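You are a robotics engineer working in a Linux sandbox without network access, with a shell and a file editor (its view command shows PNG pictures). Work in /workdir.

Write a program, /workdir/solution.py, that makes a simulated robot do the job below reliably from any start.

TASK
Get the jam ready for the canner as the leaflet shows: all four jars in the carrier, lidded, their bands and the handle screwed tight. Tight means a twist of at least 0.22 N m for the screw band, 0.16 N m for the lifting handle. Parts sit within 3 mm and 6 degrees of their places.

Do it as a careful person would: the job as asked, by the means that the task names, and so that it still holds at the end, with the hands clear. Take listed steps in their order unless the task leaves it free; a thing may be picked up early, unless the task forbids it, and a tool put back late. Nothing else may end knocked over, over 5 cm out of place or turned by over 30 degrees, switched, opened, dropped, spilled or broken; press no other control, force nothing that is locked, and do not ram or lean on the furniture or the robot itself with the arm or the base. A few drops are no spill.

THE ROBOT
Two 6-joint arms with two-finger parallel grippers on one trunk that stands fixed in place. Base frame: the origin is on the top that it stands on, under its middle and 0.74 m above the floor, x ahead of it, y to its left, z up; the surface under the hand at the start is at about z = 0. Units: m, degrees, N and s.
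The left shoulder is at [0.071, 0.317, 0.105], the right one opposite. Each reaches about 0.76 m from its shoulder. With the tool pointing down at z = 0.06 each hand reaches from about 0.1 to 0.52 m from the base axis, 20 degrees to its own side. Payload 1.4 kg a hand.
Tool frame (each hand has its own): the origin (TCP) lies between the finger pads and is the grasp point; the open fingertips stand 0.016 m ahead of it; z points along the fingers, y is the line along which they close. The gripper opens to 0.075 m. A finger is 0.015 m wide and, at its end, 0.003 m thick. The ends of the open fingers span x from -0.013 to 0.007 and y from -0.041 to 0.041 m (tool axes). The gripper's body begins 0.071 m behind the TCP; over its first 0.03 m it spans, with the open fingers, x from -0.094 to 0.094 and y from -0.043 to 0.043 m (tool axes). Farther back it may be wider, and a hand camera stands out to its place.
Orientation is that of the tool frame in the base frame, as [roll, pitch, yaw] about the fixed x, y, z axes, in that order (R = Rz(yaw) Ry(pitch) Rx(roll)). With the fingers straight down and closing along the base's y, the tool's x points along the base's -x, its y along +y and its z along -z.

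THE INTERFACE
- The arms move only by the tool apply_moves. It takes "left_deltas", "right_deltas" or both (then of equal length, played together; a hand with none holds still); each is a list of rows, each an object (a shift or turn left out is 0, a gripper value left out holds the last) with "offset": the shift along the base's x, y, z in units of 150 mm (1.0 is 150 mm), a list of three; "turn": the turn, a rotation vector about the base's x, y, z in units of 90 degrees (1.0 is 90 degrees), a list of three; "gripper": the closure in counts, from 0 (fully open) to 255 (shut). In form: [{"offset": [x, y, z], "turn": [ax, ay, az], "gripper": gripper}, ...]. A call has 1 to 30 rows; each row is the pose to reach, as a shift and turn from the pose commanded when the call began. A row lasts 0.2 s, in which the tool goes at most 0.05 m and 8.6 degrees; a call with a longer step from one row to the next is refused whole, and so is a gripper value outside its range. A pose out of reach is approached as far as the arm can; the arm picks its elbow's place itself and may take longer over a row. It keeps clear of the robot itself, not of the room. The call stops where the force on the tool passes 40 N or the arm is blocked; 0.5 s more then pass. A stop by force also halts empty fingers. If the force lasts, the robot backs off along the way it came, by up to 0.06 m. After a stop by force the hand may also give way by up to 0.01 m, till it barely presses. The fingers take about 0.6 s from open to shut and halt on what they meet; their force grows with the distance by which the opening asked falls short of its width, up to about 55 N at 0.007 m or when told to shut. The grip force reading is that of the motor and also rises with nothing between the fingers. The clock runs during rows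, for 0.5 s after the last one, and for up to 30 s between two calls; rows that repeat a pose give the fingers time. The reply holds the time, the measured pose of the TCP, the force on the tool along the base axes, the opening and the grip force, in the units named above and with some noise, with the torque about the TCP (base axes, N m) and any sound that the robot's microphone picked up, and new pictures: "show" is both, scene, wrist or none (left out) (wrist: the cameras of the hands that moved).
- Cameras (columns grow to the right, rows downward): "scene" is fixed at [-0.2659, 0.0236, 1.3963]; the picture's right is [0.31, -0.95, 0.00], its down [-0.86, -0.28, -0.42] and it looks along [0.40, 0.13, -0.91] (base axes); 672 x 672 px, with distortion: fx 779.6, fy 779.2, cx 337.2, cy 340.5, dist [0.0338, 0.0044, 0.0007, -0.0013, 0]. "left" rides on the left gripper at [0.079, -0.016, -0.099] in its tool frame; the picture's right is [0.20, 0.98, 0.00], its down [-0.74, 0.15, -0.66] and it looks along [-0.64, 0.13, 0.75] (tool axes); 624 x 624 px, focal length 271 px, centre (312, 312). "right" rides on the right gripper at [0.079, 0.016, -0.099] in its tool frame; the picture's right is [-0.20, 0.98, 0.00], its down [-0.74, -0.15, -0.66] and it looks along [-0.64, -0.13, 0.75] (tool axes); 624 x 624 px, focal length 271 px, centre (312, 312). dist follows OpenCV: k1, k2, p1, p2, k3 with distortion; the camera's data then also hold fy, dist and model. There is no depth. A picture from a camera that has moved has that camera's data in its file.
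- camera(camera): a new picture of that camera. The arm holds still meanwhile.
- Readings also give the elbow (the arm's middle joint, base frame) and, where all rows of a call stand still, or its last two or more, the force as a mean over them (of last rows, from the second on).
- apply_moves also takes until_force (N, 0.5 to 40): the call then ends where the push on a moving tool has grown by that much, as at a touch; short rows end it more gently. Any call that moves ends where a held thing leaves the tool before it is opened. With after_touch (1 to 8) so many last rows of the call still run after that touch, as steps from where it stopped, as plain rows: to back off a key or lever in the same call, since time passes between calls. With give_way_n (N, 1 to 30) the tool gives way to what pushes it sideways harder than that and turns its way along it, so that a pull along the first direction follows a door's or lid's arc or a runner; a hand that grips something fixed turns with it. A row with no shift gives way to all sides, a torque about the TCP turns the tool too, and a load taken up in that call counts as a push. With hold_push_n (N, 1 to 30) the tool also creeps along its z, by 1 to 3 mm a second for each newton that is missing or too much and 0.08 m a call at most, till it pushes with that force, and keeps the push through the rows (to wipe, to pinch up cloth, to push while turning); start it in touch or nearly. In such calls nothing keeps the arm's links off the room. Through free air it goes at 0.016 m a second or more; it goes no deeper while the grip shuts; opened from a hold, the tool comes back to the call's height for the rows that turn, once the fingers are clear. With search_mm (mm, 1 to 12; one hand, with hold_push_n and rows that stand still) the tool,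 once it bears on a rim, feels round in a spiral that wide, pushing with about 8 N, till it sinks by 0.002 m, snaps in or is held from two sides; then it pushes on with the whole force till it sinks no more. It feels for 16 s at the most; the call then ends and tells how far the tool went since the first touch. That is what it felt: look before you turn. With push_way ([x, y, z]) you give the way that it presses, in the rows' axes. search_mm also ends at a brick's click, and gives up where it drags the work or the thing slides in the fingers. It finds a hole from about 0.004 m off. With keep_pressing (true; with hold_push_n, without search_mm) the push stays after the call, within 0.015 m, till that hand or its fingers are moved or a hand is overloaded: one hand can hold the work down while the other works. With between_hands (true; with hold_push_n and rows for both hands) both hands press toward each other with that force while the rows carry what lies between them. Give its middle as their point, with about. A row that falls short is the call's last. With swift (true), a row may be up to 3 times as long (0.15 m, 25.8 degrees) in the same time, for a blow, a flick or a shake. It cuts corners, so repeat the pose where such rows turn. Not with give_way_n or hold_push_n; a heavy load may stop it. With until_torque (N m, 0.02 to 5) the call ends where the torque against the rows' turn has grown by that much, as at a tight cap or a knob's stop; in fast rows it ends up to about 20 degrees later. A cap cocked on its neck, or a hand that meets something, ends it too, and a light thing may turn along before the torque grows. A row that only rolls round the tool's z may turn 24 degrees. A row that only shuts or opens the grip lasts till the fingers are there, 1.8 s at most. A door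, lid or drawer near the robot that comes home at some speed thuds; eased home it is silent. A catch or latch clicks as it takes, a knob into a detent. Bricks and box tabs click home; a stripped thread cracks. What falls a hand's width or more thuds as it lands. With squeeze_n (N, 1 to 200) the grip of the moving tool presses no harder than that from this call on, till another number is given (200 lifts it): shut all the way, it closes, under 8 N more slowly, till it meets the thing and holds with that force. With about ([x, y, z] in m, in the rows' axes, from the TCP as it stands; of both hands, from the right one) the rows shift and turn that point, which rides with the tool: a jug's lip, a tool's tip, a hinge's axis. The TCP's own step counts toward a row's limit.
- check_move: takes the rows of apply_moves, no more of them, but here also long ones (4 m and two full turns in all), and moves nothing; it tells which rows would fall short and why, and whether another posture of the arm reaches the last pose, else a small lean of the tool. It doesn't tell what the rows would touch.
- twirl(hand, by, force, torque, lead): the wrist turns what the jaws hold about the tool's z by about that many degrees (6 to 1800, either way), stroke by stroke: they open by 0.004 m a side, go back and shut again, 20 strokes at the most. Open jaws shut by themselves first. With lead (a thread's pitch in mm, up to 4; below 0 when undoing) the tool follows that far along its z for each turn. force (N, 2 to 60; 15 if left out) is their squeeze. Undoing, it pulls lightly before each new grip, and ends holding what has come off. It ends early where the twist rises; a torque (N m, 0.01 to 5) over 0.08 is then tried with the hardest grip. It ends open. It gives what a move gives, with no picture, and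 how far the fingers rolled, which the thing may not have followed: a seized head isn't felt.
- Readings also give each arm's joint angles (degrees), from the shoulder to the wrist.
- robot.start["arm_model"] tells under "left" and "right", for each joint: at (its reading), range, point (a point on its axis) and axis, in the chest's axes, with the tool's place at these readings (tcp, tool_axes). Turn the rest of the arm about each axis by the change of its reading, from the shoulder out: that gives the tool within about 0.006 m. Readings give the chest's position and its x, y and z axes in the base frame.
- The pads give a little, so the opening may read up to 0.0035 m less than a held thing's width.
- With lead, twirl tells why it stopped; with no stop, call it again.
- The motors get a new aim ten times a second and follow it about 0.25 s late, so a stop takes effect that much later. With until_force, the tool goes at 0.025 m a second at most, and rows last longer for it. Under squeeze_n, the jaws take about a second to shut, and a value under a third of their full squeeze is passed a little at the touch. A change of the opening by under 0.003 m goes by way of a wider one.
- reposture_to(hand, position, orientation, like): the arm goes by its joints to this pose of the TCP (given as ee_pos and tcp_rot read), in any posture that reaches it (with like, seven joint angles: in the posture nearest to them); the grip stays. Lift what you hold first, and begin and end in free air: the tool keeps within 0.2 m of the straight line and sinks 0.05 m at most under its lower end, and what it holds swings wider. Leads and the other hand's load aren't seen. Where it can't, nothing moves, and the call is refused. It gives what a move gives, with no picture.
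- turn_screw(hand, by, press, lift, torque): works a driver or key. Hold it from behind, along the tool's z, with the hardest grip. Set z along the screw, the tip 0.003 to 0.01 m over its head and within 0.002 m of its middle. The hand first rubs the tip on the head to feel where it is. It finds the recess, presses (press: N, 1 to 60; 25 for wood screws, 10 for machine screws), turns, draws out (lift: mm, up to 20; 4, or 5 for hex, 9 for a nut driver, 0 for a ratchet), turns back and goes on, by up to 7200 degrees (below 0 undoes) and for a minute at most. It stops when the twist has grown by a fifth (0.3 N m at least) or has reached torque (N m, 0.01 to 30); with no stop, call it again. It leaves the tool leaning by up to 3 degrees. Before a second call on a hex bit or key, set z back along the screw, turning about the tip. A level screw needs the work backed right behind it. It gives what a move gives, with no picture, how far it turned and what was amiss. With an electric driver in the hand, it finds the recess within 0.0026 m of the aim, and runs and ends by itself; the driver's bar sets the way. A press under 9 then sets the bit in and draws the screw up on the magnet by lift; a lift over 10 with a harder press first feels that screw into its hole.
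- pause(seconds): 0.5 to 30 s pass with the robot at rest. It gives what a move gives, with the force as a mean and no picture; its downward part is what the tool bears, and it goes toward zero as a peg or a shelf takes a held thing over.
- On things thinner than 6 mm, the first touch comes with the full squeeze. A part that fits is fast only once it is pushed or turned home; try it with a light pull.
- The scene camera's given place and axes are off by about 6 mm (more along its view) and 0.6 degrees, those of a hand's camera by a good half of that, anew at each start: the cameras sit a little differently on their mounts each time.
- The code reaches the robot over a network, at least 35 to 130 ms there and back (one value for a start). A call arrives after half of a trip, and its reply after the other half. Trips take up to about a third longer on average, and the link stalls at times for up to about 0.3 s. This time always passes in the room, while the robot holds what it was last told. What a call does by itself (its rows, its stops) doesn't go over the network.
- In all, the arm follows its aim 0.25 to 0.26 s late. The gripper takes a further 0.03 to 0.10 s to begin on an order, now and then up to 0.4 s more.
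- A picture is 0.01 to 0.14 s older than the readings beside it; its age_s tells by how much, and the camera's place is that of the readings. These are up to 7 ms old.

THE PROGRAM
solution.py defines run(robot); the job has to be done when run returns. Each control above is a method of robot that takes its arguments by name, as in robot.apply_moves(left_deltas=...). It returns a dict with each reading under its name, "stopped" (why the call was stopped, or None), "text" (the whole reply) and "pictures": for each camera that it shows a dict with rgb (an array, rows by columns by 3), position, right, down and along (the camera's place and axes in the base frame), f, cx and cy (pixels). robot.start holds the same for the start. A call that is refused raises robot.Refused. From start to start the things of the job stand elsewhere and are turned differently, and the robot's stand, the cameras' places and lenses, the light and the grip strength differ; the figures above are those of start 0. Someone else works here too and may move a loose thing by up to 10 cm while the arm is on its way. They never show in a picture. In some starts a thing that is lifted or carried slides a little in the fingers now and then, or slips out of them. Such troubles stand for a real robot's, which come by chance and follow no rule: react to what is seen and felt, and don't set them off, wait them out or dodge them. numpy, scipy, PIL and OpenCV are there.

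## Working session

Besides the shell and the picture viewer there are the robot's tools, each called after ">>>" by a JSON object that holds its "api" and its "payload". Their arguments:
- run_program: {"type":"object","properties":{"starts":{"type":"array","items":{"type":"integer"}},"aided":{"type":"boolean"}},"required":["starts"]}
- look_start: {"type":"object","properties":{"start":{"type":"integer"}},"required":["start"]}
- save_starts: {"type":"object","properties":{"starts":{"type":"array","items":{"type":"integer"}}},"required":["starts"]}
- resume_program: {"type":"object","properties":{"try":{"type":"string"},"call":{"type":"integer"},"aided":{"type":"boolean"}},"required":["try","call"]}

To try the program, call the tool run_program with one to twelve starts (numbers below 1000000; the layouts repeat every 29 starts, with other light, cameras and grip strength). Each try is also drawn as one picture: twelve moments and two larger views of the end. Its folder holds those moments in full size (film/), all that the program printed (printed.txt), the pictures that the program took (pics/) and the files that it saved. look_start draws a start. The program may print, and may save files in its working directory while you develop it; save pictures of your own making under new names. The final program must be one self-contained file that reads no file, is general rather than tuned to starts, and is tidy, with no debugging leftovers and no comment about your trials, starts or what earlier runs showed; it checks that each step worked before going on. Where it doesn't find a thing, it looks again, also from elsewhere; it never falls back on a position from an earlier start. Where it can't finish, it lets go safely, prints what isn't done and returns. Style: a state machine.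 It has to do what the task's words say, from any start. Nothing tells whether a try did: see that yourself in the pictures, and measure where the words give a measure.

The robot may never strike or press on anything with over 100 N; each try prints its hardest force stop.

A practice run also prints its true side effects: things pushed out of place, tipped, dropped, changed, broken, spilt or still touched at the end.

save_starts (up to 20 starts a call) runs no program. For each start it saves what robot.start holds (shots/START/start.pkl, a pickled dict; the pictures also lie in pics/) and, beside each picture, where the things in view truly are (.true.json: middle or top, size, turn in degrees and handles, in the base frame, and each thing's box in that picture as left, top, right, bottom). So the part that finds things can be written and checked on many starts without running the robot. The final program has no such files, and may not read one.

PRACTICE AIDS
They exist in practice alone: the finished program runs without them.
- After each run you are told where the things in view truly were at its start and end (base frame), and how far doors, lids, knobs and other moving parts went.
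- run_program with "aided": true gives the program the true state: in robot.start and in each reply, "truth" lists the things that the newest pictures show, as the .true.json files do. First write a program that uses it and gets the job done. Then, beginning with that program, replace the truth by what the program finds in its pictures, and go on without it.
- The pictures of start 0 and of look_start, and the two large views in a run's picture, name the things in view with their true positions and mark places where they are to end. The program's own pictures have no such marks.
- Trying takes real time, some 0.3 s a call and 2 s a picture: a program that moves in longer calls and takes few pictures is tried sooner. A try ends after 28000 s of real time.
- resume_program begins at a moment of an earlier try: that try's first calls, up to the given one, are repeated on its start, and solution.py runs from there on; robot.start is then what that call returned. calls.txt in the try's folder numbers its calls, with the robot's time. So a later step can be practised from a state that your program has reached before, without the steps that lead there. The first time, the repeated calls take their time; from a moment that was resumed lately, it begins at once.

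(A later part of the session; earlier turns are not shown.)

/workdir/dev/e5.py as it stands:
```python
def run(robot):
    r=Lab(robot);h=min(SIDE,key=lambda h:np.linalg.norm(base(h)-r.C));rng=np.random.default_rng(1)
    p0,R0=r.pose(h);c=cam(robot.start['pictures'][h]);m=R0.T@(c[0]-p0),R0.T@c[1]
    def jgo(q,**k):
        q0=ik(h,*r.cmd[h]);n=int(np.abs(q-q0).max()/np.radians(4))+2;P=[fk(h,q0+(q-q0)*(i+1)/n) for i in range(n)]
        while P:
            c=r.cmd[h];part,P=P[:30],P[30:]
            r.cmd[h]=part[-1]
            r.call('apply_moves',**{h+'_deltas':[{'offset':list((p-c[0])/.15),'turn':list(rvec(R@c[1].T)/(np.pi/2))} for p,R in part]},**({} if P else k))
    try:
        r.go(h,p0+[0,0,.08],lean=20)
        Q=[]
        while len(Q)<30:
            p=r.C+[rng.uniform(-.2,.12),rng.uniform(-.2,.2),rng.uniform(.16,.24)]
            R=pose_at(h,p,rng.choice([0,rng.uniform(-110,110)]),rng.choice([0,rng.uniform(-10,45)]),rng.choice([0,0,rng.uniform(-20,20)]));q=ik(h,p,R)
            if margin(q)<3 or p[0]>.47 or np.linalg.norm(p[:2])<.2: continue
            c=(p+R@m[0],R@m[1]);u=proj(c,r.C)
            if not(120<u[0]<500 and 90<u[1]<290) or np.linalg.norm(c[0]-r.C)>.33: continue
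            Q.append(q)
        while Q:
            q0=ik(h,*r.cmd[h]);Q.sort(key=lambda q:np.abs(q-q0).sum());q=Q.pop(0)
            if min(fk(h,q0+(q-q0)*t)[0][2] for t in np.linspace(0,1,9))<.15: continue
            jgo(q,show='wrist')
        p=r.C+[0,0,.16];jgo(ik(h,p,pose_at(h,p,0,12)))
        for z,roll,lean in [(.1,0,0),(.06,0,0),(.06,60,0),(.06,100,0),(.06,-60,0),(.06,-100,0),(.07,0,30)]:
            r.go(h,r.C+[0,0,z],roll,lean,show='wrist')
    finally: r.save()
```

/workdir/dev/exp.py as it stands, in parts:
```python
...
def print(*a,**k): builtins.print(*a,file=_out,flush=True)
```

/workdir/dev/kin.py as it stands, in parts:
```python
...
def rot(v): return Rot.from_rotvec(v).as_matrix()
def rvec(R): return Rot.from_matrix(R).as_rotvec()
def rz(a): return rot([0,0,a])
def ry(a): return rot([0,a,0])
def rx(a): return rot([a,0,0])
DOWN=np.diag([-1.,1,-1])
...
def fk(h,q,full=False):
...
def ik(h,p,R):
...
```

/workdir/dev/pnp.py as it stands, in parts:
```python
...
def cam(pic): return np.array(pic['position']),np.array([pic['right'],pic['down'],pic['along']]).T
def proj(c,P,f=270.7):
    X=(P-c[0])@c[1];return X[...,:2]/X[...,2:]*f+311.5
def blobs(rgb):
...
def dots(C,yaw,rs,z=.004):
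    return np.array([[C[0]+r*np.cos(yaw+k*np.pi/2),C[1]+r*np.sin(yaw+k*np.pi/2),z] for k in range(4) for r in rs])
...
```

```bash
cd /workdir/dev; cat > a5.py <<'EOF'
from pnp import *
def solve2(pic,P):
    c=cam(pic);B=blobs(pic['rgb'])
    if len(B)<6: return None
    best=None;C=P.mean(0)
    for w in np.radians(np.mgrid[-6:7:3,-6:7:3,-8:9:2].reshape(3,-1).T):
        c2=(C+rot(w)@(c[0]-C),rot(w)@c[1]);U=proj(c2,P)
        T=(B[None]-U[:,None]).reshape(-1,2);T=T[np.linalg.norm(T,axis=1)<35]
        if len(T)<4: continue
        s=np.exp(-(np.linalg.norm(T[:,None]-T,axis=2)/3)**2).sum(1);k=s.argmax()
        if best is None or s[k]>best[0]: best=(s[k],U+T[k],c2)
    if best is None: return None
    D=np.linalg.norm(best[1][:,None]-B,axis=2);j=D.argmin(1);ok=D.min(1)<4
    for it in range(3):
        if ok.sum()<6: return None
        f=lambda x:(proj((c[0]+x[:3],rot(x[3:])@c[1]),P[ok])-B[j[ok]]).ravel()
        x=least_squares(f,np.zeros(6),loss='soft_l1',f_scale=.3).x;c2=(c[0]+x[:3],rot(x[3:])@c[1])
        D=np.linalg.norm(proj(c2,P)[:,None]-B,axis=2);j=D.argmin(1);ok=D.min(1)<(2 if it==0 else .5)
    return c2,ok,B[j],np.sqrt((D.min(1)[ok]**2).mean())
if __name__=='__main__':
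  out={}
  for run,h in (('007_start2','left'),('007_start1','left'),('007_start19','right')):
    L=pickle.load(open(f'../runs/{run}/log.pkl','rb'));t=L[0][2]['truth'][0];C=t['centre'];yaw=np.radians(t['yaw'])
    out[run]=[];prev=None
    for i,(n,k,o) in enumerate(L):
        p=np.array(o[h+'_ee_pos']);R=Rot.from_euler('xyz',o[h+'_tcp_rot'],degrees=True).as_matrix();q=ik(h,p,R)
        if h in o['pictures'] and i:
            s=solve2(o['pictures'][h],dots(C,yaw,[.04,.056,.072],.005))
            if s and s[1].sum()>=8:
                c=cam(o['pictures'][h]);dR=s[0][1]@c[1].T
                out[run].append(dict(h=h,p=p,R=R,q=q,c=c,ct=s[0],dq=q-prev,qc=ik(h,*k['cmd'][h]),C=np.array(C)))
                A=rz(-q[0])
                if run!='007_start1': print(i,s[1].sum(),'%.2f'%s[3],np.round(np.degrees(q)).astype(int),'tcp',np.round(A@(s[0][0]+dR@(p-c[0])-p)*1e3,1),np.round(np.degrees(A@rvec(dR)),1))
        prev=q
  pickle.dump(out,open('cal.pkl','wb'))
EOF
python3 a5.py
```

```text
2 11 0.07 [-4  6 87 69  0  1] tcp [-5.  -1.5  0.6] [ 2.7  3.3 -4.7]
3 11 0.08 [-3 -3 99 68  0  0] tcp [-3.3 -4.1  2.1] [ 2.6  3.1 -5.2]
4 12 0.08 [-19  -2  97  65   0   1] tcp [-4.1  3.6  0.2] [ 2.9  3.2 -4.3]
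5 12 0.08 [-20   0  94  65   0   0] tcp [-3.2  2.7 -0. ] [ 3.1  3.2 -4.5]
6 12 0.07 [-19  -1  95  75   0   0] tcp [2.2 0.1 3. ] [ 2.1  2.3 -5.4]
7 12 0.09 [-18 -13  99  62   0   0] tcp [-5.2 -0.7 -4.6] [ 3.9  4.1 -4.4]
8 12 0.11 [-25 -11 104  62   0   0] tcp [-0.6  4.   1.8] [ 3.3  2.4 -4.1]
9 12 0.07 [-38  -3 100  60   3   1] tcp [-3.6  6.2 -0.8] [ 2.9  3.6 -4.4]
10 12 0.08 [-41   2  94  83   1 -13] tcp [3.4 7.6 5.3] [ 1.4  2.3 -4.9]
12 12 0.06 [  4  -7  96  63   0 -24] tcp [-2.3 -6.4 -2.1] [ 3.7  2.9 -5.1]
13 9 0.06 [ -6  -8 107  60   0 -63] tcp [-2.8 -0.6 -0.4] [ 2.6  3.4 -4. ]
14 12 0.05 [-32 -13 104  63  10 -77] tcp [ 0.1  4.4 -2.2] [ 2.7  4.4 -3.7]
15 12 0.06 [-31   1 100  64  16 -62] tcp [1.4 0.7 4. ] [ 2.1  4.9 -5.7]
17 12 0.06 [-26 -10 105  84   0 -95] tcp [5.6 1.1 3.9] [ 1.2  2.6 -5.4]
18 12 0.05 [-25 -19 122  41   0 -88] tcp [-1.3  1.2 -5.5] [ 4.3  4.1 -4.2]
19 11 0.20 [-25 -20 116  45   0  -1] tcp [-2.2  2.1 -5.5] [ 4.7  3.2 -4.1]
23 12 0.07 [  5 -21 114  57 -17  26] tcp [-4.9 -3.1 -4.4] [ 4.8  0.9 -4.5]
24 12 0.04 [ -3 -20 110  49  -4  85] tcp [-3.7 -3.8 -8.8] [ 5.3  2.9 -4.1]
25 10 0.05 [  8 -25 116  53  -1  95] tcp [-3.7 -9.7 -6.8] [ 4.8  2.6 -4.7]
26 12 0.06 [ -6 -27 126  37   0  82] tcp [ -3.3  -1.7 -10.4] [ 4.6  3.8 -2.2]
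27 12 0.09 [-24 -24 119  41   1  66] tcp [ 0.3  2.6 -8.1] [ 4.7  3.  -2.2]
28 10 0.03 [-24  -6 103  70   1  94] tcp [ 0.2  0.2 -1.6] [ 3.   3.  -5.3]
29 11 0.05 [ 0 -3 98 57  0 89] tcp [-6.4 -8.  -5.6] [ 3.9  3.7 -4.6]
30 12 0.07 [-27   0  91  66   0  47] tcp [-0.2  4.3 -1.5] [ 3.2  2.8 -3.2]
31 12 0.07 [-22   5  90  76   0  45] tcp [ 0.7 -0.6  3. ] [ 2.1  2.3 -5.4]
33 12 0.05 [-17  25  80  75   0   0] tcp [ 0.6 -0.3  8. ] [ 1.1  2.2 -5.6]
34 12 0.04 [-17  26  86  69   0   0] tcp [-2.2  0.2 11.5] [ 1.   3.2 -5.6]
35 10 0.05 [-11  22  94  65   0  58] tcp [-2.6 -2.4  3. ] [ 1.2  3.1 -7. ]
36 12 0.05 [-10  16 103  63   0  98] tcp [-1.9 -4.1  1.3] [ 1.3  3.3 -7.2]
37 11 0.04 [-23  22  94  65   0 -58] tcp [1.2 2.8 4.9] [ 0.9  3.1 -3.5]
38 10 0.04 [-24  16 102  63   0 -98] tcp [0.9 2.7 2.6] [ 0.9  3.5 -4.1]
39 8 0.17 [-17   0 120  31  -1  -1] tcp [-4.6 -0.5 -3. ] [ 4.   3.4 -5.4]
2 10 0.07 [ -4 -11  99  79   0  -1] tcp [-2.4 -0.4 -1. ] [0.  0.1 0.7]
3 12 0.12 [ -9  -6 101  84  15  10] tcp [-1.9 -1.5 -0.9] [-0.2 -0.1  0.7]
4 11 0.12 [ -4 -30 117  69   6   1] tcp [-3.1 -1.7 -2.1] [-0.   0.4  0.5]
5 10 0.19 [  2 -38 121  72   5   0] tcp [-2.  -2.7 -2.3] [0.  0.  0.5]
6 8 0.07 [  3 -50 128  64  11   0] tcp [-3.8 -2.  -1.8] [-0.5 -0.5  0.3]
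8 9 0.13 [ 58 -40 117  68   0   0] tcp [-3.3 -0.9 -3.3] [-1.   0.4  0.4]
9 12 0.12 [ 59 -23 110  69   0   0] tcp [-3.6 -1.1 -3.8] [-1.1  0.6  0.4]
10 12 0.11 [ 56 -15 102  75   0   0] tcp [-3.2  0.1 -3. ] [-1.   0.4  0.7]
11 12 0.12 [ 43 -19 101  80   0   0] tcp [-3.2  0.  -1.9] [-0.9  0.3  0.7]
12 11 0.09 [ 48  -9 103  69   0   0] tcp [-4.1 -2.  -2.3] [-0.9  0.6  0.3]
13 12 0.13 [ 30 -21 111  68   0   0] tcp [-2.9 -0.4 -1.9] [-0.7  0.2  0.6]
14 11 0.15 [ 34 -30 111  68   0   0] tcp [-3.2 -1.5 -2.5] [-0.8  0.4  0.4]
15 12 0.18 [ 33 -32 118  71   0   0] tcp [-2.7 -0.9 -1.9] [-0.7  0.2  0.6]
16 12 0.09 [ 43 -21 101  70   0 -22] tcp [-3.8 -0.1 -3.4] [-1.   0.4  0.5]
17 12 0.08 [ 48 -11 100  70   0 -31] tcp [-3.8  0.  -3.3] [-1.1  0.3  0.5]
18 12 0.07 [ 42  -9  91  74   0 -29] tcp [-3.4  1.7 -3.3] [-1.   0.3  0.6]
19 10 0.03 [ 29 -10 107  57   0 -29] tcp [-3.8  1.3 -3.1] [-0.7  0.4  0.7]
20 11 0.06 [ 39 -12 109  59   0 -64] tcp [-2.9  1.  -3.1] [-1.   0.2  0.5]
21 12 0.06 [ 10 -17 115  67  16 -62] tcp [-2.4  1.4 -1.8] [-0.7 -0.1  0.4]
22 12 0.05 [  5 -25 116  71   1 -82] tcp [-1.9  2.9 -1.2] [-0.3 -0.1  1. ]
23 12 0.05 [-11 -25 116  62  15 -93] tcp [-2.1  2.5 -1.7] [-0.5  0.1  0.5]
24 12 0.05 [ 16 -42 132  53   1 -88] tcp [-1.8  1.7 -2.6] [-0.5  0.1  0.2]
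25 10 0.08 [  0  -2  98  83   0 -46] tcp [-1.8  1.7 -0.5] [-0.2 -0.1  0.6]
26 9 0.04 [ 19  11  85  84  17 -64] tcp [-2.4  2.  -2.1] [-1.1 -0.2  0.6]
27 12 0.08 [45  3 87 84  1 -2] tcp [-3.  -0.3 -2.4] [-0.8  0.4  0.2]
28 12 0.11 [ 37  -5 101  84 -11   0] tcp [-2.4  0.2 -0.5] [-0.4  0.3  0.7]
29 12 0.09 [ 33 -21 112  82  -1  44] tcp [-1.7 -2.5 -0.2] [-0.7  0.3  0.4]
30 8 0.06 [ 88 -49 124  82 -16  11] tcp [-3.5 -1.6 -1.5] [-1.2  0.6  0.5]
31 12 0.05 [ 64  12  85  82 -14  86] tcp [ 0.1  0.2 -1.6] [-1.2  0.8  0.6]
33 12 0.07 [ 26   3 106  71   0   0] tcp [-2.5 -1.3 -0.4] [-0.6  0.3  0.8]
34 12 0.11 [ 26   5 113  62   0   0] tcp [-3.1 -1.6 -0.5] [-0.6  0.4  0.8]
35 11 0.05 [ 35   2 118  61   0  58] tcp [-0.6 -3.9 -0.6] [-0.8  0.4  0.1]
36 11 0.05 [ 36  -5 125  61   0  98] tcp [ 0.5 -3.7 -0.4] [-0.9  0.3 -0.1]
37 10 0.04 [ 17   2 118  61   0 -58] tcp [-2.3  1.  -1.3] [-0.6 -0.1  1.3]
38 12 0.05 [ 16  -5 125  61   0 -98] tcp [-0.7  2.  -1.1] [-0.7 -0.2  1.1]
```

```bash
cd /workdir/dev; sed -i 's/P=\[fk(h,q0+(q-q0)\*(i+1)\/n) for i in range(n)\]/P=[fk(h,q0+(q-q0)*min(1,(i+1)\/n)) for i in range(n+4)]/; s/roll,lean,show=/roll,lean,hold=4,show=/' e5.py; cat kin.py exp.py pnp_core.py exp2.py e5.py > ../solution.py
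```

```text
(no output)
```

>>> {"api": "run_program", "payload": {"starts": [2,27,16], "aided": true}}

```text
start 2: the program ran to its end; ended at 115 s after 39 calls; force stops 0; side effects: none; picture: runs/008_start2/film.png
truly, at the start (base frame, m): jar carrier middle [0.387, 0.202, 0.013], turned -93.0 degrees; jam jar middle [0.171, 0.24, 0.035], turned -83.0 degrees; jar lid middle [0.24, -0.074, 0.008], turned 85.0 degrees; jam jar middle [0.205, 0.419, 0.035], turned 110.0 degrees; jar lid middle [0.228, -0.307, 0.008], turned -157.0 degrees; jam jar middle [0.31, 0.426, 0.035], turned -21.0 degrees; jar lid middle [0.453, -0.074, 0.008], turned 14.0 degrees; jam jar middle [0.22, 0.592, 0.035], turned 156.0 degrees; jar lid middle [0.458, 0.004, 0.008], turned 11.0 degrees; screw band middle [0.334, -0.124, 0.011], turned 158.0 degrees; screw band middle [0.299, -0.253, 0.011], turned -90.0 degrees; screw band middle [0.243, 0.008, 0.011], turned -69.0 degrees; screw band middle [0.379, -0.288, 0.011], turned 154.0 degrees; lifting handle middle [0.569, 0.393, 0.062], turned 81.0 degrees; handle holder middle [0.323, 0.59, 0.014], turned -90.0 degrees; leaflet middle [0.694, 0.129, 0.133], turned -95.0 degrees
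truly, at the end (base frame, m): jar carrier middle [0.387, 0.202, 0.013], turned -93.0 degrees; jam jar middle [0.171, 0.24, 0.035], turned -83.0 degrees; jar lid middle [0.24, -0.074, 0.008], turned 85.0 degrees; jam jar middle [0.205, 0.419, 0.035], turned 110.0 degrees; jar lid middle [0.228, -0.307, 0.008], turned -157.0 degrees; jam jar middle [0.31, 0.426, 0.035], turned -21.0 degrees; jar lid middle [0.453, -0.074, 0.008], turned 14.0 degrees; jam jar middle [0.22, 0.592, 0.035], turned 156.0 degrees; jar lid middle [0.458, 0.004, 0.008], turned 11.0 degrees; screw band middle [0.334, -0.124, 0.011], turned 158.0 degrees; screw band middle [0.299, -0.253, 0.011], turned -90.0 degrees; screw band middle [0.243, 0.008, 0.011], turned -69.0 degrees; screw band middle [0.379, -0.288, 0.011], turned 154.0 degrees; lifting handle middle [0.569, 0.393, 0.062], turned 81.0 degrees; leaflet middle [0.694, 0.129, 0.133], turned -95.0 degrees; handle holder middle [0.323, 0.59, 0.014], turned -90.0 degrees

start 27: the program ran to its end; ended at 113 s after 39 calls; force stops 0; side effects: none; picture: runs/008_start27/film.png
truly, at the start (base frame, m): jar carrier middle [0.294, 0.09, 0.013], turned -98.0 degrees; jam jar middle [0.45, 0.458, 0.035], turned -77.0 degrees; jar lid middle [0.283, -0.247, 0.008], turned -45.0 degrees; jam jar middle [0.396, 0.338, 0.035], turned 40.0 degrees; jar lid middle [0.376, -0.328, 0.008], turned -171.0 degrees; jam jar middle [0.269, 0.368, 0.035], turned 47.0 degrees; jar lid middle [0.288, -0.354, 0.008], turned 6.0 degrees; jam jar middle [0.201, 0.487, 0.035], turned -71.0 degrees; jar lid middle [0.347, -0.088, 0.008], turned -91.0 degrees; screw band middle [0.142, -0.107, 0.011], turned -123.0 degrees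; screw band middle [0.427, -0.098, 0.011], turned -156.0 degrees; screw band middle [0.374, -0.217, 0.011], turned -19.0 degrees; screw band middle [0.504, -0.275, 0.011], turned -173.0 degrees; lifting handle middle [0.419, 0.248, 0.062], turned -64.0 degrees; handle holder middle [0.323, 0.49, 0.014], turned -90.0 degrees; leaflet middle [0.622, 0.011, 0.133], turned -103.0 degrees
truly, at the end (base frame, m): jar carrier middle [0.294, 0.09, 0.013], turned -98.0 degrees; jam jar middle [0.45, 0.458, 0.035], turned -77.0 degrees; jar lid middle [0.283, -0.247, 0.008], turned -45.0 degrees; jam jar middle [0.396, 0.338, 0.035], turned 40.0 degrees; jar lid middle [0.376, -0.328, 0.008], turned -171.0 degrees; jam jar middle [0.269, 0.368, 0.035], turned 47.0 degrees; jar lid middle [0.288, -0.354, 0.008], turned 6.0 degrees; jam jar middle [0.201, 0.487, 0.035], turned -71.0 degrees; jar lid middle [0.347, -0.088, 0.008], turned -91.0 degrees; screw band middle [0.142, -0.107, 0.011], turned -123.0 degrees; screw band middle [0.427, -0.098, 0.011], turned -156.0 degrees; screw band middle [0.374, -0.217, 0.011], turned -19.0 degrees; screw band middle [0.504, -0.275, 0.011], turned -173.0 degrees; lifting handle middle [0.419, 0.248, 0.062], turned -64.0 degrees; leaflet middle [0.622, 0.011, 0.133], turned -103.0 degrees; handle holder middle [0.323, 0.49, 0.014], turned -90.0 degrees

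start 16: the program ran to its end; ended at 133 s after 40 calls; force stops 0; side effects: none; picture: runs/008_start16/film.png
truly, at the start (base frame, m): jar carrier middle [0.259, -0.115, 0.013], turned 125.0 degrees; jam jar middle [0.203, 0.101, 0.035], turned 133.0 degrees; jar lid middle [0.169, -0.378, 0.008], turned 176.0 degrees; jam jar middle [0.553, 0.199, 0.035], turned -23.0 degrees; jar lid middle [0.422, -0.626, 0.008], turned -147.0 degrees; jam jar middle [0.363, 0.117, 0.035], turned 68.0 degrees; jar lid middle [0.123, -0.486, 0.008], turned 47.0 degrees; jam jar middle [0.079, 0.092, 0.035], turned -59.0 degrees; jar lid middle [0.412, -0.408, 0.008], turned -135.0 degrees; screw band middle [0.279, -0.319, 0.011], turned 38.0 degrees; screw band middle [0.268, -0.427, 0.011], turned -56.0 degrees; screw band middle [0.211, -0.552, 0.011], turned 18.0 degrees; screw band middle [0.315, -0.514, 0.011], turned 148.0 degrees; lifting handle middle [0.299, 0.206, 0.062], turned 14.0 degrees; handle holder middle [0.323, 0.29, 0.014], turned -90.0 degrees; leaflet middle [0.541, -0.076, 0.133], turned -87.0 degrees
truly, at the end (base frame, m): jar carrier middle [0.259, -0.115, 0.013], turned 125.0 degrees; jam jar middle [0.203, 0.101, 0.035], turned 133.0 degrees; jam jar middle [0.553, 0.199, 0.035], turned -23.0 degrees; jar lid middle [0.422, -0.626, 0.008], turned -147.0 degrees; jam jar middle [0.363, 0.117, 0.035], turned 68.0 degrees; jar lid middle [0.123, -0.486, 0.008], turned 47.0 degrees; jam jar middle [0.079, 0.092, 0.035], turned -59.0 degrees; jar lid middle [0.412, -0.408, 0.008], turned -135.0 degrees; screw band middle [0.279, -0.319, 0.011], turned 38.0 degrees; screw band middle [0.268, -0.427, 0.011], turned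 -56.0 degrees; screw band middle [0.211, -0.552, 0.011], turned 18.0 degrees; screw band middle [0.315, -0.514, 0.011], turned 148.0 degrees; lifting handle middle [0.299, 0.206, 0.062], turned 14.0 degrees; handle holder middle [0.323, 0.29, 0.014], turned -90.0 degrees; leaflet middle [0.541, -0.076, 0.133], turned -87.0 degrees
```

```bash
cd /workdir/dev; sed -i "s/(('007_start2','left'),('007_start1','left'),('007_start19','right'))/(('008_start2','left'),('008_start27','left'),('008_start16','right'),('003_start2','left'))/; s/if run!='007_start1'/if 0/" a5.py; python3 a5.py
cat > a6.py <<'EOF'
from pnp import *
D=pickle.load(open('cal.pkl','rb'))
def grav(h,q):
    p,R,P,A=fk(h,q,True);ms=[(.5*(P[1]+P[2]),1.3,1),(.5*(P[2]+P[3]),1.0,2),(P[3]*.5+P[4]*.5,.45,3),(P[4],.35,4),(P[4]+R@[0,0,.06],.7,5)]
    return np.array([sum(np.cross(c-P[j],[0,0,-9.8*m])@A[j] for c,m,k in ms if k>=j) for j in range(6)])
for run,S in D.items():
    h=S[0]['h']
    for d in S: d['g']=grav(h,d['q']);d['s']=np.tanh(np.degrees(d['dq'])/.7)
    def res(x):
        out=[]
        for d in S:
            m=d['R'].T@(d['c'][0]-d['p']),d['R'].T@d['c'][1]
            p2,R2=fk(h,d['q']+x[:6]+x[16:22]*d['g']+x[22:28]*d['s']+x[28:34]*(d['q']-np.radians([0,0,90,70,0,0])))
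            A=rz(d['q'][0]);R2=A@ry(x[34])@rx(x[35])@A.T@rz(x[36])@R2@rot(x[37:40])
            cp=p2+R2@(m[0]+x[6:9]);cR=R2@rot(x[9:12])@m[1];C=d['C']
            tp=C+x[12:15]+rz(x[15])@(d['ct'][0]-C);tR=rz(x[15])@d['ct'][1]
            out.append(np.r_[(tp-cp)*1e3,np.degrees(rvec(tR@cR.T))*3])
        return np.array(out)
    print(run,len(S))
    for name,g,b,l,t in (('off',0,0,0,0),('grav',1,0,0,0),('grav+back',1,1,0,0),('g+b+lin',1,1,1,0),('g+b+tcp',1,1,0,1)):
        sg=np.r_[[.05]*6,[.003]*3,[.005]*3,[.0004]*2,.001,.005,[.01*g]*6,[.01*b]*6,[.02*l]*6,[.05*t]*6]+1e-7
        x=least_squares(lambda y:np.r_[res(y*sg).ravel()/.3,y],np.zeros(len(sg))).x*sg
        f=lambda v:np.round(np.degrees(v),2)
        print('  ',name,np.round(res(x).std(0)/[1,1,1,3,3,3],2),'off',f(x[:6]),'mount',np.round(x[6:9]*1e3,1),f(x[9:12]),'C',np.round(x[12:15]*1e3,1))
        if l or t or b: print('        g',f(x[16:22]),'b',f(x[22:28]),f(x[28:34]) if l else f(x[34:]) if t else '')
EOF
python3 a6.py
```

```text
007_start2 32
   off [1.34 1.3  1.35 0.31 0.46 0.84] off [-0.73  0.05  1.2   1.98  1.27 -5.84] mount [ 1.2 -2.8 -5.3] [ 0.06 -0.32  0.  ] C [-11.8   3.9  -2.5]
   grav [1.36 1.32 1.36 0.29 0.42 0.84] off [-0.74  0.18  1.25  1.85  1.29 -5.84] mount [ 1.2 -2.8 -4.5] [ 0.1  -0.3   0.01] C [-11.5   3.8  -3.1]
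   grav+back [0.73 1.01 0.94 0.18 0.23 0.37] off [-0.68  0.56 -1.24  2.55  1.33 -5.85] mount [ 1.1 -3.1 -5.1] [ 0.13 -0.28  0.06] C [-10.4   3.5   0.1]
        g [-0.   -0.03  0.27  0.09 -0.23 -0.  ] b [-0.4  -0.22 -0.18 -0.42 -0.28 -0.58] 
   g+b+lin [0.65 0.74 0.96 0.16 0.27 0.37] off [-1.04  3.98 -4.93  3.39  1.37 -5.78] mount [ 1.  -3.  -3.7] [ 0.14 -0.27  0.08] C [-7.5  2.6  1.4]
        g [ 0.   -0.56  0.73 -0.7  -0.04  0.  ] b [-0.34 -0.2  -0.18 -0.41 -0.2  -0.53] [-1.22  3.56  0.1  -0.68 -0.9  -0.1 ]
   g+b+tcp [0.77 1.01 0.96 0.18 0.23 0.37] off [-0.75 -0.01 -1.62  1.96  1.44 -3.09] mount [ 0.6 -1.2 -4.8] [ 0.06  0.   -0.01] C [-9.9  3.3 -0.3]
        g [ 0.   -0.01  0.44 -0.01 -0.43  0.  ] b [-0.41 -0.23 -0.17 -0.42 -0.31 -0.59] [ 0.63 -0.14  0.19  0.08 -0.29  2.94]
007_start1 31
   off [0.73 0.69 0.53 0.26 0.13 0.33] off [1.24 0.05 0.53 1.78 1.19 0.55] mount [-1.2 -2.3 -3.2] [-0.05 -0.09  0.07] C [-2.5  2.4  2.7]
   grav [0.72 0.65 0.55 0.25 0.1  0.33] off [ 1.24 -0.15  1.25  1.6   1.2   0.53] mount [-1.3 -2.3 -2.3] [-0.03 -0.05  0.06] C [-2.7  2.8  1.5]
   grav+back [0.65 0.61 0.57 0.22 0.08 0.23] off [ 1.17 -0.06  0.74  1.8   1.2   0.52] mount [-1.3 -2.2 -2. ] [-0.03 -0.03  0.07] C [-2.6  2.7  2. ]
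        g [ 0.    0.01 -0.06  0.34  0.09 -0.  ] b [-0.15 -0.   -0.04 -0.12 -0.12 -0.19] 
   g+b+lin [0.66 0.58 0.48 0.2  0.11 0.22] off [ 1.21 -0.94  1.43  2.06  1.21  0.51] mount [-1.2 -2.2 -1.8] [-0.02  0.02  0.06] C [-2.5  2.6  3.1]
        g [-0.    0.2  -0.29  0.25 -0.03 -0.  ] b [-0.14  0.01 -0.08 -0.12 -0.12 -0.17] [ 0.05 -1.36  0.54 -0.1  -0.21 -0.05]
   g+b+tcp [0.66 0.59 0.49 0.22 0.1  0.13] off [1.59 0.06 0.3  2.01 0.52 1.55] mount [-1.2 -1.2 -1.3] [-0.05 -0.03  0.08] C [-2.5  2.4  1.9]
        g [-0.    0.   -0.02  0.29  0.11 -0.  ] b [-0.16 -0.02 -0.02 -0.13 -0.11 -0.17] [-0.04  0.8  -0.18  0.1  -0.03  0.93]
007_start19 35
   off [0.56 0.63 0.64 0.33 0.18 0.26] off [ 0.45  0.23  0.14 -0.19 -0.77  0.27] mount [ 2.4 -0.5 -2.5] [-0.16  0.11  0.01] C [0.7 0.4 2. ]
   grav [0.59 0.59 0.63 0.32 0.17 0.26] off [ 0.45  0.05 -0.84 -0.28 -0.78  0.27] mount [ 2.3 -0.4 -1.6] [-0.18  0.11  0.01] C [0.8 0.4 0.8]
   grav+back [0.42 0.51 0.59 0.29 0.16 0.13] off [ 0.41  0.17 -1.8   0.02 -0.75  0.29] mount [ 2.3 -0.4 -0.8] [-0.17  0.08  0.01] C [1.2 0.6 1.3]
        g [ 0.    0.04  0.34  0.02 -1.5   0.  ] b [-0.14 -0.02 -0.09 -0.06 -0.14 -0.22] 
   g+b+lin [0.4  0.5  0.59 0.28 0.17 0.13] off [ 0.3   0.22 -1.6   0.02 -0.75  0.3 ] mount [ 2.5 -0.5 -0.7] [-0.16  0.05  0.01] C [1.  0.5 1.2]
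        g [ 0.    0.03  0.31  0.08  0.28 -0.  ] b [-0.15 -0.01 -0.08 -0.07 -0.18 -0.19] [ 0.2   0.1  -0.07  0.03  1.13 -0.09]
   g+b+tcp [0.38 0.53 0.54 0.29 0.14 0.12] off [ 0.29  0.04 -1.92 -0.08 -0.51  0.51] mount [ 2.3 -0.2 -0.2] [-0.03  0.06  0.01] C [1.3 0.7 0.9]
        g [-0.    0.04  0.37  0.03 -1.67  0.  ] b [-0.15 -0.   -0.08 -0.07 -0.17 -0.21] [ 0.15 -0.2  -0.41 -0.17  0.03 -0.08]Traceback (most recent call last):
  File "/workdir/dev/a5.py", line 26, in <module>
    p=np.array(o[h+'_ee_pos']);R=Rot.from_euler('xyz',o[h+'_tcp_rot'],degrees=True).as_matrix();q=ik(h,p,R)
               ~^^^^^^^^^^^^^
KeyError: 'left_ee_pos'
```

```bash
cd /workdir/dev; sed -i "s/^        p=np.array(o\[h+'_ee_pos'\]);R=Rot/        if h+'_ee_pos' not in o: continue\n        p=np.array(o[h+'_ee_pos']);R=Rot/" a5.py; python3 a5.py && python3 a6.py
```

```text
008_start2 32
   off [0.43 0.93 0.49 0.08 0.14 0.19] off [-0.72  0.37 -0.05  2.87  1.33 -5.77] mount [ 1.5 -2.7 -5.2] [ 0.14 -0.24  0.05] C [-10.8   3.6   1.6]
   grav [0.46 0.98 0.49 0.06 0.12 0.19] off [-0.73  0.34 -1.63  2.84  1.34 -5.76] mount [ 1.5 -2.7 -3.9] [ 0.16 -0.24  0.05] C [-10.3   3.4   0.3]
   grav+back [0.35 0.67 0.48 0.05 0.1  0.06] off [-0.71  0.43 -2.72  2.94  1.35 -5.77] mount [ 1.4 -2.8 -4. ] [ 0.16 -0.23  0.06] C [-9.8  3.3  0.7]
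        g [-0.    0.02  0.46 -0.05  0.17 -0.  ] b [-0.22 -0.08 -0.04 -0.05 -0.12 -0.04] 
   g+b+lin [0.35 0.54 0.46 0.07 0.14 0.14] off [-0.98  2.67 -4.83  3.26  1.37 -5.73] mount [ 1.2 -2.8 -2.8] [ 0.17 -0.22  0.07] C [-7.8  2.7  0.3]
        g [-0.   -0.34  0.73 -0.35  0.03 -0.  ] b [-0.19 -0.06 -0.06 -0.08 -0.06 -0.05] [-0.85  2.59  0.51  0.12 -0.75  0.06]
   g+b+tcp [0.41 0.69 0.47 0.06 0.1  0.07] off [-0.68 -0.16 -3.24  2.3   1.24 -2.64] mount [ 1.  -0.7 -3.5] [ 0.04  0.   -0.  ] C [-9.2  3.1  0.1]
        g [ 0.    0.04  0.66 -0.16 -0.07 -0.  ] b [-0.24 -0.07 -0.03 -0.06 -0.14 -0.04] [ 0.68  0.11  0.24  0.15 -0.25  3.28]
008_start27 33
   off [0.49 0.58 0.52 0.19 0.13 0.2 ] off [ 0.35  0.38 -0.22  2.27  1.32 -1.81] mount [ 4.2 -1.8 -4. ] [ 0.12 -0.05  0.06] C [-4.5  4.   3.5]
   grav [0.5  0.62 0.52 0.16 0.09 0.2 ] off [ 0.33  0.3  -1.37  2.21  1.34 -1.79] mount [ 4.2 -1.8 -2.6] [ 0.14 -0.04  0.07] C [-4.3  3.8  2.2]
   grav+back [0.43 0.55 0.5  0.17 0.09 0.11] off [ 0.32  0.39 -2.84  2.36  1.34 -1.75] mount [ 4.1 -1.9 -1.8] [ 0.15 -0.03  0.07] C [-3.7  3.2  1.9]
        g [0.   0.03 0.45 0.1  0.63 0.  ] b [-0.15 -0.07 -0.03 -0.03 -0.   -0.11] 
   g+b+lin [0.42 0.52 0.49 0.17 0.1  0.14] off [ 0.13  1.02 -3.4   2.23  1.34 -1.75] mount [ 4.1 -1.9 -1.8] [ 0.13 -0.04  0.06] C [-3.3  2.9  1.4]
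        g [ 0.   -0.07  0.57  0.16  0.11  0.  ] b [-0.13 -0.08 -0.02 -0.05  0.01 -0.09] [-0.26  0.73 -0.05  0.22 -0.39 -0.02]
   g+b+tcp [0.41 0.48 0.52 0.17 0.09 0.06] off [ 0.54  0.46 -3.05  2.46  0.89 -0.14] mount [ 3.9 -0.8 -1.3] [0.03 0.07 0.05] C [-3.6  3.1  1.5]
        g [-0.    0.03  0.48  0.08  0.55 -0.  ] b [-0.16 -0.07 -0.03 -0.03 -0.01 -0.07] [-0.06  0.49  0.05  0.16 -0.1   1.69]
008_start16 33
   off [0.71 0.73 0.67 0.31 0.16 0.21] off [-0.15  0.11  0.03  0.77 -0.12  2.89] mount [-1.6 -3.5 -1.6] [-0.16  0.12  0.03] C [-2.  -1.8  2.6]
   grav [0.72 0.71 0.69 0.29 0.14 0.21] off [-0.16 -0.05 -0.54  0.61 -0.12  2.91] mount [-1.6 -3.5 -0.8] [-0.17  0.11  0.02] C [-2.  -1.8  1.3]
   grav+back [0.63 0.67 0.66 0.28 0.12 0.13] off [-0.14  0.05 -1.03  0.71 -0.12  2.95] mount [-1.9 -3.5 -0.9] [-0.18  0.09  0.02] C [-1.8 -1.7  1.8]
        g [ 0.    0.02  0.21  0.08 -1.33 -0.  ] b [-0.16 -0.02 -0.06 -0.04 -0.1  -0.04] 
   g+b+lin [0.63 0.67 0.64 0.27 0.13 0.13] off [-0.19 -0.5  -0.88  0.77 -0.13  2.97] mount [-1.8 -3.4 -0.9] [-0.18  0.12  0.02] C [-1.8 -1.6  2. ]
        g [-0.    0.14  0.15  0.02 -0.28  0.  ] b [-0.17 -0.02 -0.07 -0.05 -0.14 -0.04] [ 0.07 -0.81  0.27  0.    0.66  0.  ]
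   g+b+tcp [0.53 0.61 0.64 0.28 0.12 0.07] off [-0.41  0.14 -1.14  0.83  0.35  1.84] mount [-1.6 -3.9 -0.8] [ 0.1  -0.03  0.03] C [-1.8 -1.5  2.2]
        g [-0.    0.01  0.21  0.05 -1.74 -0.  ] b [-0.18 -0.03 -0.05 -0.05 -0.14 -0.05] [-0.04 -0.45 -0.38 -0.31  0.14 -1.39]
003_start2 22
   off [0.63 0.91 0.91 0.08 0.13 0.21] off [-0.72  1.55 -0.14  1.7   1.31 -5.21] mount [  1.5  -2.6 -11.6] [ 0.16 -0.29  0.08] C [-6.3  2.1  0.7]
   grav [0.78 0.96 0.67 0.06 0.14 0.22] off [-0.72  2.8  -0.19  1.3   1.31 -5.08] mount [  1.6  -2.5 -13.1] [ 0.16 -0.25  0.08] C [-5.3  1.7  0.2]
   grav+back [0.66 0.8  0.68 0.06 0.11 0.12] off [-0.71  2.61 -1.94  1.62  1.32 -5.25] mount [  1.5  -2.7 -12.1] [ 0.17 -0.2   0.09] C [-4.6  1.6  0.4]
        g [-0.   -0.08  0.28  0.21 -0.03 -0.  ] b [-0.15 -0.05  0.1   0.01 -0.16 -0.14] 
   g+b+lin [0.49 0.74 0.7  0.07 0.14 0.16] off [-1.14  2.65 -4.25  1.61  1.33 -5.36] mount [  1.   -2.7 -12.1] [ 0.17 -0.18  0.1 ] C [-3.5  1.3  0.5]
        g [-0.   -0.08  0.72  0.21 -0.03 -0.  ] b [-0.1  -0.07  0.05 -0.01 -0.07 -0.14] [-1.51  0.23  0.63  0.78  0.25  0.08]
   g+b+tcp [0.57 0.74 0.59 0.07 0.09 0.11] off [-0.64  0.76 -6.38  0.24  1.14 -1.8 ] mount [ 1.7 -0.4 -8.9] [-0.01 -0.02  0.04] C [-2.3  0.8  0.7]
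        g [-0.   -0.02  1.32 -0.37 -0.03 -0.  ] b [-0.15 -0.08  0.07 -0.05 -0.12 -0.15] [ 2.16  0.22  0.53  0.2  -0.29  4.  ]
```

```bash
cd /workdir/dev; cat > a6.py <<'EOF'
from pnp import *
D=pickle.load(open('cal.pkl','rb'))
def grav(h,q):
    p,R,P,A=fk(h,q,True);ms=[(.5*(P[1]+P[2]),1.3,1),(.5*(P[2]+P[3]),1.0,2),(P[3]*.5+P[4]*.5,.45,3),(P[4],.35,4),(P[4]+R@[0,0,.06],.7,5)]
    return np.array([sum(np.cross(c-P[j],[0,0,-9.8*m])@A[j] for c,m,k in ms if k>=j) for j in range(6)])
D['008_start2']+=D.pop('003_start2')
for run,S in D.items():
    h=S[0]['h']
    for d in S: d['g']=grav(h,d['q']);d['s']=np.tanh(np.degrees(d['dq'])/.7)
    def res(x):
        out=[]
        for d in S:
            m=d['R'].T@(d['c'][0]-d['p']),d['R'].T@d['c'][1]
            q=d['q']+x[:6]+x[16:22]*d['g']+x[22:28]*d['s']
            p2,R2=fk(h,q);R2=fk(h,q+x[28:34])[1]
            p2=p2+x[34:37]+rz(q[0])@x[37:40]+R2@DOWN@rz(-q[5])@x[40:43]
            cp=p2+R2@(m[0]+x[6:9]);cR=R2@rot(x[9:12])@m[1];C=d['C']
            tp=C+x[12:15]+rz(x[15])@(d['ct'][0]-C);tR=rz(x[15])@d['ct'][1]
            out.append(np.r_[(cp+cR@tR.T@(C-tp)-C)*1e3,np.degrees(rvec(tR@cR.T))*2])
        return np.array(out)
    print(run,len(S))
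    for name,a,b,c,e in (('base',0,1,0,0),('arm',0,0,1,0),('j5',0,0,0,1),('rot',1,0,0,0),('all',1,1,1,1)):
        sg=np.r_[[.05]*6,[.003]*3,[.005]*3,[.0003]*3,.005,0,.002,.002,.002,0,0,[.003]*6,0,0,0,[.05*a]*3,[.01*b]*3,[.01*c]*3,[.01*e]*3]+1e-7
        so=least_squares(lambda y:np.r_[res(y*sg).ravel()/.3,y],np.zeros(len(sg)));x=so.x*sg
        f=lambda v:np.round(np.degrees(v),2)
        print('  ',name,round(so.cost),np.round(res(x).std(0)/[1,1,1,2,2,2],2),'off',f(x[:6]),'mount',np.round(x[6:9]*1e3,1),f(x[9:12]))
        print('        g',f(x[17:20]),'b',f(x[22:28]),f(x[31:34]) if a else '',np.round(x[34:][sg[34:]>1e-5]*1e3,1))
EOF
python3 a6.py
```

```text
008_start2 54
   base 255 [0.43 0.64 0.32 0.08 0.11 0.1 ] off [ 0.16 -0.33  0.83  2.75  1.36 -5.6 ] mount [ 1.2 -3.  -5.6] [ 0.13 -0.28  0.1 ]
        g [ 0.03 -0.08  0.37] b [-0.16 -0.06 -0.02 -0.06 -0.05 -0.07]  [12.  -9.1 -2.2]
   arm 851 [0.52 1.09 0.32 0.09 0.12 0.11] off [-0.72 -0.51  0.7   2.73  1.39 -5.57] mount [ 1.5 -3.  -3.1] [ 0.14 -0.25  0.01]
        g [ 0.04 -0.05  0.67] b [-0.21 -0.07 -0.01 -0.06 -0.07 -0.09]  [ 6.7 -0.1  0.1]
   j5 929 [0.61 0.98 0.39 0.08 0.18 0.11] off [-0.73  0.55 -2.08  2.8   1.42 -5.56] mount [ 1.4 -2.8 -0.3] [ 0.18 -0.22  0.04]
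        g [-0.03  0.39  0.11] b [-0.2  -0.07 -0.03 -0.08 -0.07 -0.1 ]  [ 2.9 -0.3  2.9]
   rot 942 [0.6  0.97 0.38 0.09 0.2  0.1 ] off [-0.73  0.96 -1.8   2.43  1.31 -2.49] mount [ 1.3 -0.5 -4. ] [ 0.19 -0.2  -0.04]
        g [-0.05  0.28  0.14] b [-0.2  -0.07 -0.03 -0.08 -0.06 -0.1 ] [ 0.32  0.11 -3.16] []
   all 247 [0.42 0.64 0.32 0.07 0.1  0.1 ] off [ 0.2  -0.06  0.89  2.94  1.22 -2.57] mount [ 1.2 -0.7 -0.5] [ 0.14 -0.26  0.02]
        g [ 0.02 -0.12  0.36] b [-0.15 -0.06 -0.02 -0.06 -0.04 -0.07] [-0.21  0.14 -3.14] [12.2 -8.9 -1.2 -0.2 -1.  -1.2 -0.1  0.8  5.6]
008_start27 33
   base 180 [0.43 0.39 0.43 0.19 0.09 0.08] off [-0.11 -0.38 -0.41  2.46  1.18 -1.48] mount [ 4.3 -1.9 -3.5] [ 0.1  -0.1   0.05]
        g [0.06 0.09 0.21] b [-0.15 -0.07 -0.03 -0.03 -0.06 -0.08]  [ 8.8 -3.  -3.9]
   arm 364 [0.57 0.69 0.44 0.15 0.08 0.1 ] off [ 0.95 -0.39 -0.87  2.44  1.14 -1.7 ] mount [ 4.3 -1.7 -1.4] [ 0.12 -0.05  0.11]
        g [0.06 0.16 0.35] b [-0.22 -0.08 -0.04 -0.02 -0.05 -0.07]  [ 3.5 -2.5 -2.1]
   j5 381 [0.54 0.68 0.48 0.16 0.1  0.1 ] off [ 0.99  0.72 -2.07  2.31  1.19 -1.69] mount [ 4.2 -1.5 -0. ] [ 0.17 -0.04  0.11]
        g [-0.    0.28  0.27] b [-0.21 -0.1  -0.06 -0.02 -0.08 -0.08]  [-0.6 -3.   0.5]
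   rot 396 [0.51 0.72 0.48 0.16 0.11 0.1 ] off [ 0.74  1.   -2.05  2.71  0.7   0.67] mount [ 4.2  0.  -0.6] [ 0.17 -0.05  0.09]
        g [-0.02  0.23  0.29] b [-0.22 -0.08 -0.05 -0.02 -0.07 -0.08] [-0.41  0.51 -2.25] []
   all 142 [0.38 0.35 0.42 0.17 0.09 0.09] off [ 0.08  0.23 -0.2   3.2   1.23 -0.64] mount [ 4.2 -1.  -0.3] [ 0.09 -0.04  0.04]
        g [ 0.03 -0.05  0.26] b [-0.14 -0.06 -0.03 -0.02 -0.07 -0.08] [-0.77 -0.04 -1.04] [ 9.4 -2.1 -2.  -0.  -1.1 -2.   1.1 -1.4  3.4]
008_start16 33
   base 381 [0.48 0.54 0.7  0.26 0.17 0.08] off [-0.06 -0.79  0.49  0.69  0.25  2.83] mount [-1.7 -3.4 -2.1] [-0.09  0.02  0.03]
        g [0.08 0.04 0.28] b [-0.17 -0.03 -0.05 -0.04 -0.07 -0.03]  [ 6.1  2.2 -2.1]
   arm 461 [0.47 0.65 0.71 0.26 0.14 0.08] off [-1.   -0.16 -0.53  0.76  0.19  3.  ] mount [-1.7 -3.7 -0.3] [-0.15  0.06  0.03]
        g [0.02 0.14 0.23] b [-0.18 -0.03 -0.04 -0.07 -0.08 -0.07]  [-0.8  2.6 -1.3]
   j5 422 [0.53 0.66 0.57 0.26 0.14 0.09] off [-1.1  -0.43 -0.38  0.73  0.12  3.07] mount [-1.7 -3.9  0. ] [-0.2   0.08  0.04]
        g [0.05 0.15 0.37] b [-0.19 -0.06 -0.04 -0.06 -0.1  -0.07]  [ 0.   3.5 -0.5]
   rot 473 [0.45 0.68 0.75 0.26 0.14 0.08] off [-0.86 -0.14 -0.47  0.91  0.87  0.6 ] mount [-1.7 -5.6  0.4] [-0.19  0.06  0.04]
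        g [0.04 0.13 0.34] b [-0.19 -0.04 -0.05 -0.06 -0.1  -0.06] [-0.25 -0.73  2.35] []
   all 256 [0.45 0.45 0.54 0.27 0.14 0.1 ] off [-0.21 -0.19 -0.39  1.29  0.06  2.97] mount [-1.9 -3.9 -0.2] [-0.18  0.08  0.05]
        g [0.03 0.13 0.09] b [-0.15 -0.05 -0.04 -0.07 -0.09 -0.04] [-0.62  0.04  0.06] [ 7.7  1.4 -1.2 -3.  -0.7 -1.2  2.6  4.1  1.7]
```

```bash
cd /workdir/dev
cat > a7.py <<'EOF'
from pnp import *
exec(open('a6.py').read().split("D['008_start2']+=")[0].split("'rb'))")[1])
for run,h in (('008_start2','left'),('008_start27','left'),('008_start16','right'),('007_start2','left'),('007_start1','left'),('007_start19','right')):
    L=pickle.load(open(f'../runs/{run}/log.pkl','rb'));prev=None;X=[]
    for i,(n,k,o) in enumerate(L):
        p=np.array(o[h+'_ee_pos']);R=Rot.from_euler('xyz',o[h+'_tcp_rot'],degrees=True).as_matrix();q=ik(h,p,R)
        if i>1 and 'show' in k: X.append((np.degrees(q-ik(h,*k['cmd'][h])),np.degrees(q-prev),grav(h,q)))
        prev=q
    X=np.array(X);print(run)
    for j in range(6):
        ok=abs(X[:,1,j])>2
        if ok.sum()<5: continue
        s=np.sign(X[ok,1,j]);g=X[ok,2,j];A=np.c_[s,s*0+1];y=X[ok,0,j];c=np.linalg.lstsq(A,y,rcond=None)[0]
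        A2=np.c_[s,s*0+1,g-g.mean(),s*(abs(g)-abs(g).mean())];c2=np.linalg.lstsq(A2,y,rcond=None)[0]
        print('  ',j,ok.sum(),np.round(c,2),'sd %.2f'%np.std(A@c-y),'| g %.1f'%g.mean(),np.round(c2[2:],2),'sd %.2f'%np.std(A2@c2-y))
EOF
python3 a7.py
```

```text
008_start2
   0 24 [-0.24  0.01] sd 0.17 | g 0.0 [0. 0.] sd 0.17
   1 25 [-0.71  0.22] sd 0.48 | g 4.7 [ 0.14 -0.  ] sd 0.39
   2 31 [-0.79 -0.04] sd 0.39 | g 5.3 [ 0.32 -0.63] sd 0.34
   3 28 [-0.64  0.16] sd 0.33 | g 0.5 [-0.11 -0.52] sd 0.29
   4 8 [-0.61 -0.1 ] sd 0.09 | g -0.0 [ 1.   -0.08] sd 0.07
   5 23 [-0.57  0.01] sd 0.13 | g -0.0 [ 0. -0.] sd 0.13
008_start27
   0 26 [-0.26 -0.02] sd 0.21 | g 0.0 [0. 0.] sd 0.21
   1 28 [-0.66  0.09] sd 0.38 | g 4.7 [ 0.1  -0.05] sd 0.34
   2 27 [-0.78  0.07] sd 0.28 | g 5.2 [ 0.35 -0.49] sd 0.25
   3 19 [-0.61  0.08] sd 0.21 | g 0.5 [-0.01 -0.45] sd 0.18
   4 9 [-0.63 -0.01] sd 0.11 | g -0.0 [ 0.31 -1.98] sd 0.07
   5 22 [-0.62 -0.03] sd 0.14 | g -0.0 [-0.  0.] sd 0.14
008_start16
   0 29 [-0.36 -0.  ] sd 0.23 | g 0.0 [0. 0.] sd 0.23
   1 30 [-0.49  0.08] sd 0.44 | g 2.8 [ 0.1  -0.07] sd 0.34
   2 26 [-0.74  0.05] sd 0.37 | g 5.1 [ 0.86 -0.9 ] sd 0.31
   3 22 [-0.75  0.09] sd 0.17 | g 0.5 [-0.03 -0.62] sd 0.09
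   4 21 [-0.67 -0.1 ] sd 0.21 | g -0.0 [-4.66 -7.72] sd 0.16
   5 25 [-0.79  0.01] sd 0.24 | g -0.0 [ 0. -0.] sd 0.24
007_start2
   0 24 [-0.25 -0.01] sd 0.16 | g 0.0 [0. 0.] sd 0.16
   1 25 [-0.71  0.16] sd 0.44 | g 4.7 [0.14 0.04] sd 0.36
   2 30 [-0.84 -0.01] sd 0.38 | g 5.3 [ 0.2  -0.68] sd 0.32
   3 28 [-0.91  0.21] sd 0.48 | g 0.5 [-0.08 -0.25] sd 0.47
   4 8 [-0.91 -0.09] sd 0.22 | g -0.0 [-2.5  -5.15] sd 0.19
   5 23 [-1.25  0.04] sd 0.44 | g 0.0 [ 0. -0.] sd 0.44
007_start1
   0 28 [-0.42  0.04] sd 0.22 | g 0.0 [0. 0.] sd 0.22
   1 26 [-0.48  0.13] sd 0.47 | g 2.9 [ 0.06 -0.11] sd 0.40
   2 27 [-0.72  0.05] sd 0.41 | g 5.1 [ 0.49 -0.87] sd 0.36
   3 23 [-1.03  0.04] sd 0.35 | g 0.5 [-0.01 -0.3 ] sd 0.34
   4 9 [-1.08  0.05] sd 0.17 | g -0.0 [-13.75 -16.39] sd 0.16
   5 23 [-1.31 -0.09] sd 0.47 | g -0.0 [-0. -0.] sd 0.47
007_start19
   0 30 [-0.29 -0.04] sd 0.33 | g 0.0 [0. 0.] sd 0.33
   1 32 [-0.5   0.05] sd 0.39 | g 2.7 [ 0.05 -0.1 ] sd 0.34
   2 31 [-0.7   0.07] sd 0.41 | g 5.1 [ 0.88 -1.16] sd 0.36
   3 20 [-0.94  0.14] sd 0.22 | g 0.4 [-0.07 -0.2 ] sd 0.22
   4 13 [-0.98 -0.02] sd 0.23 | g -0.0 [ 1.27 -3.96] sd 0.09
   5 20 [-1.41  0.06] sd 0.56 | g -0.0 [0. 0.] sd 0.56
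```

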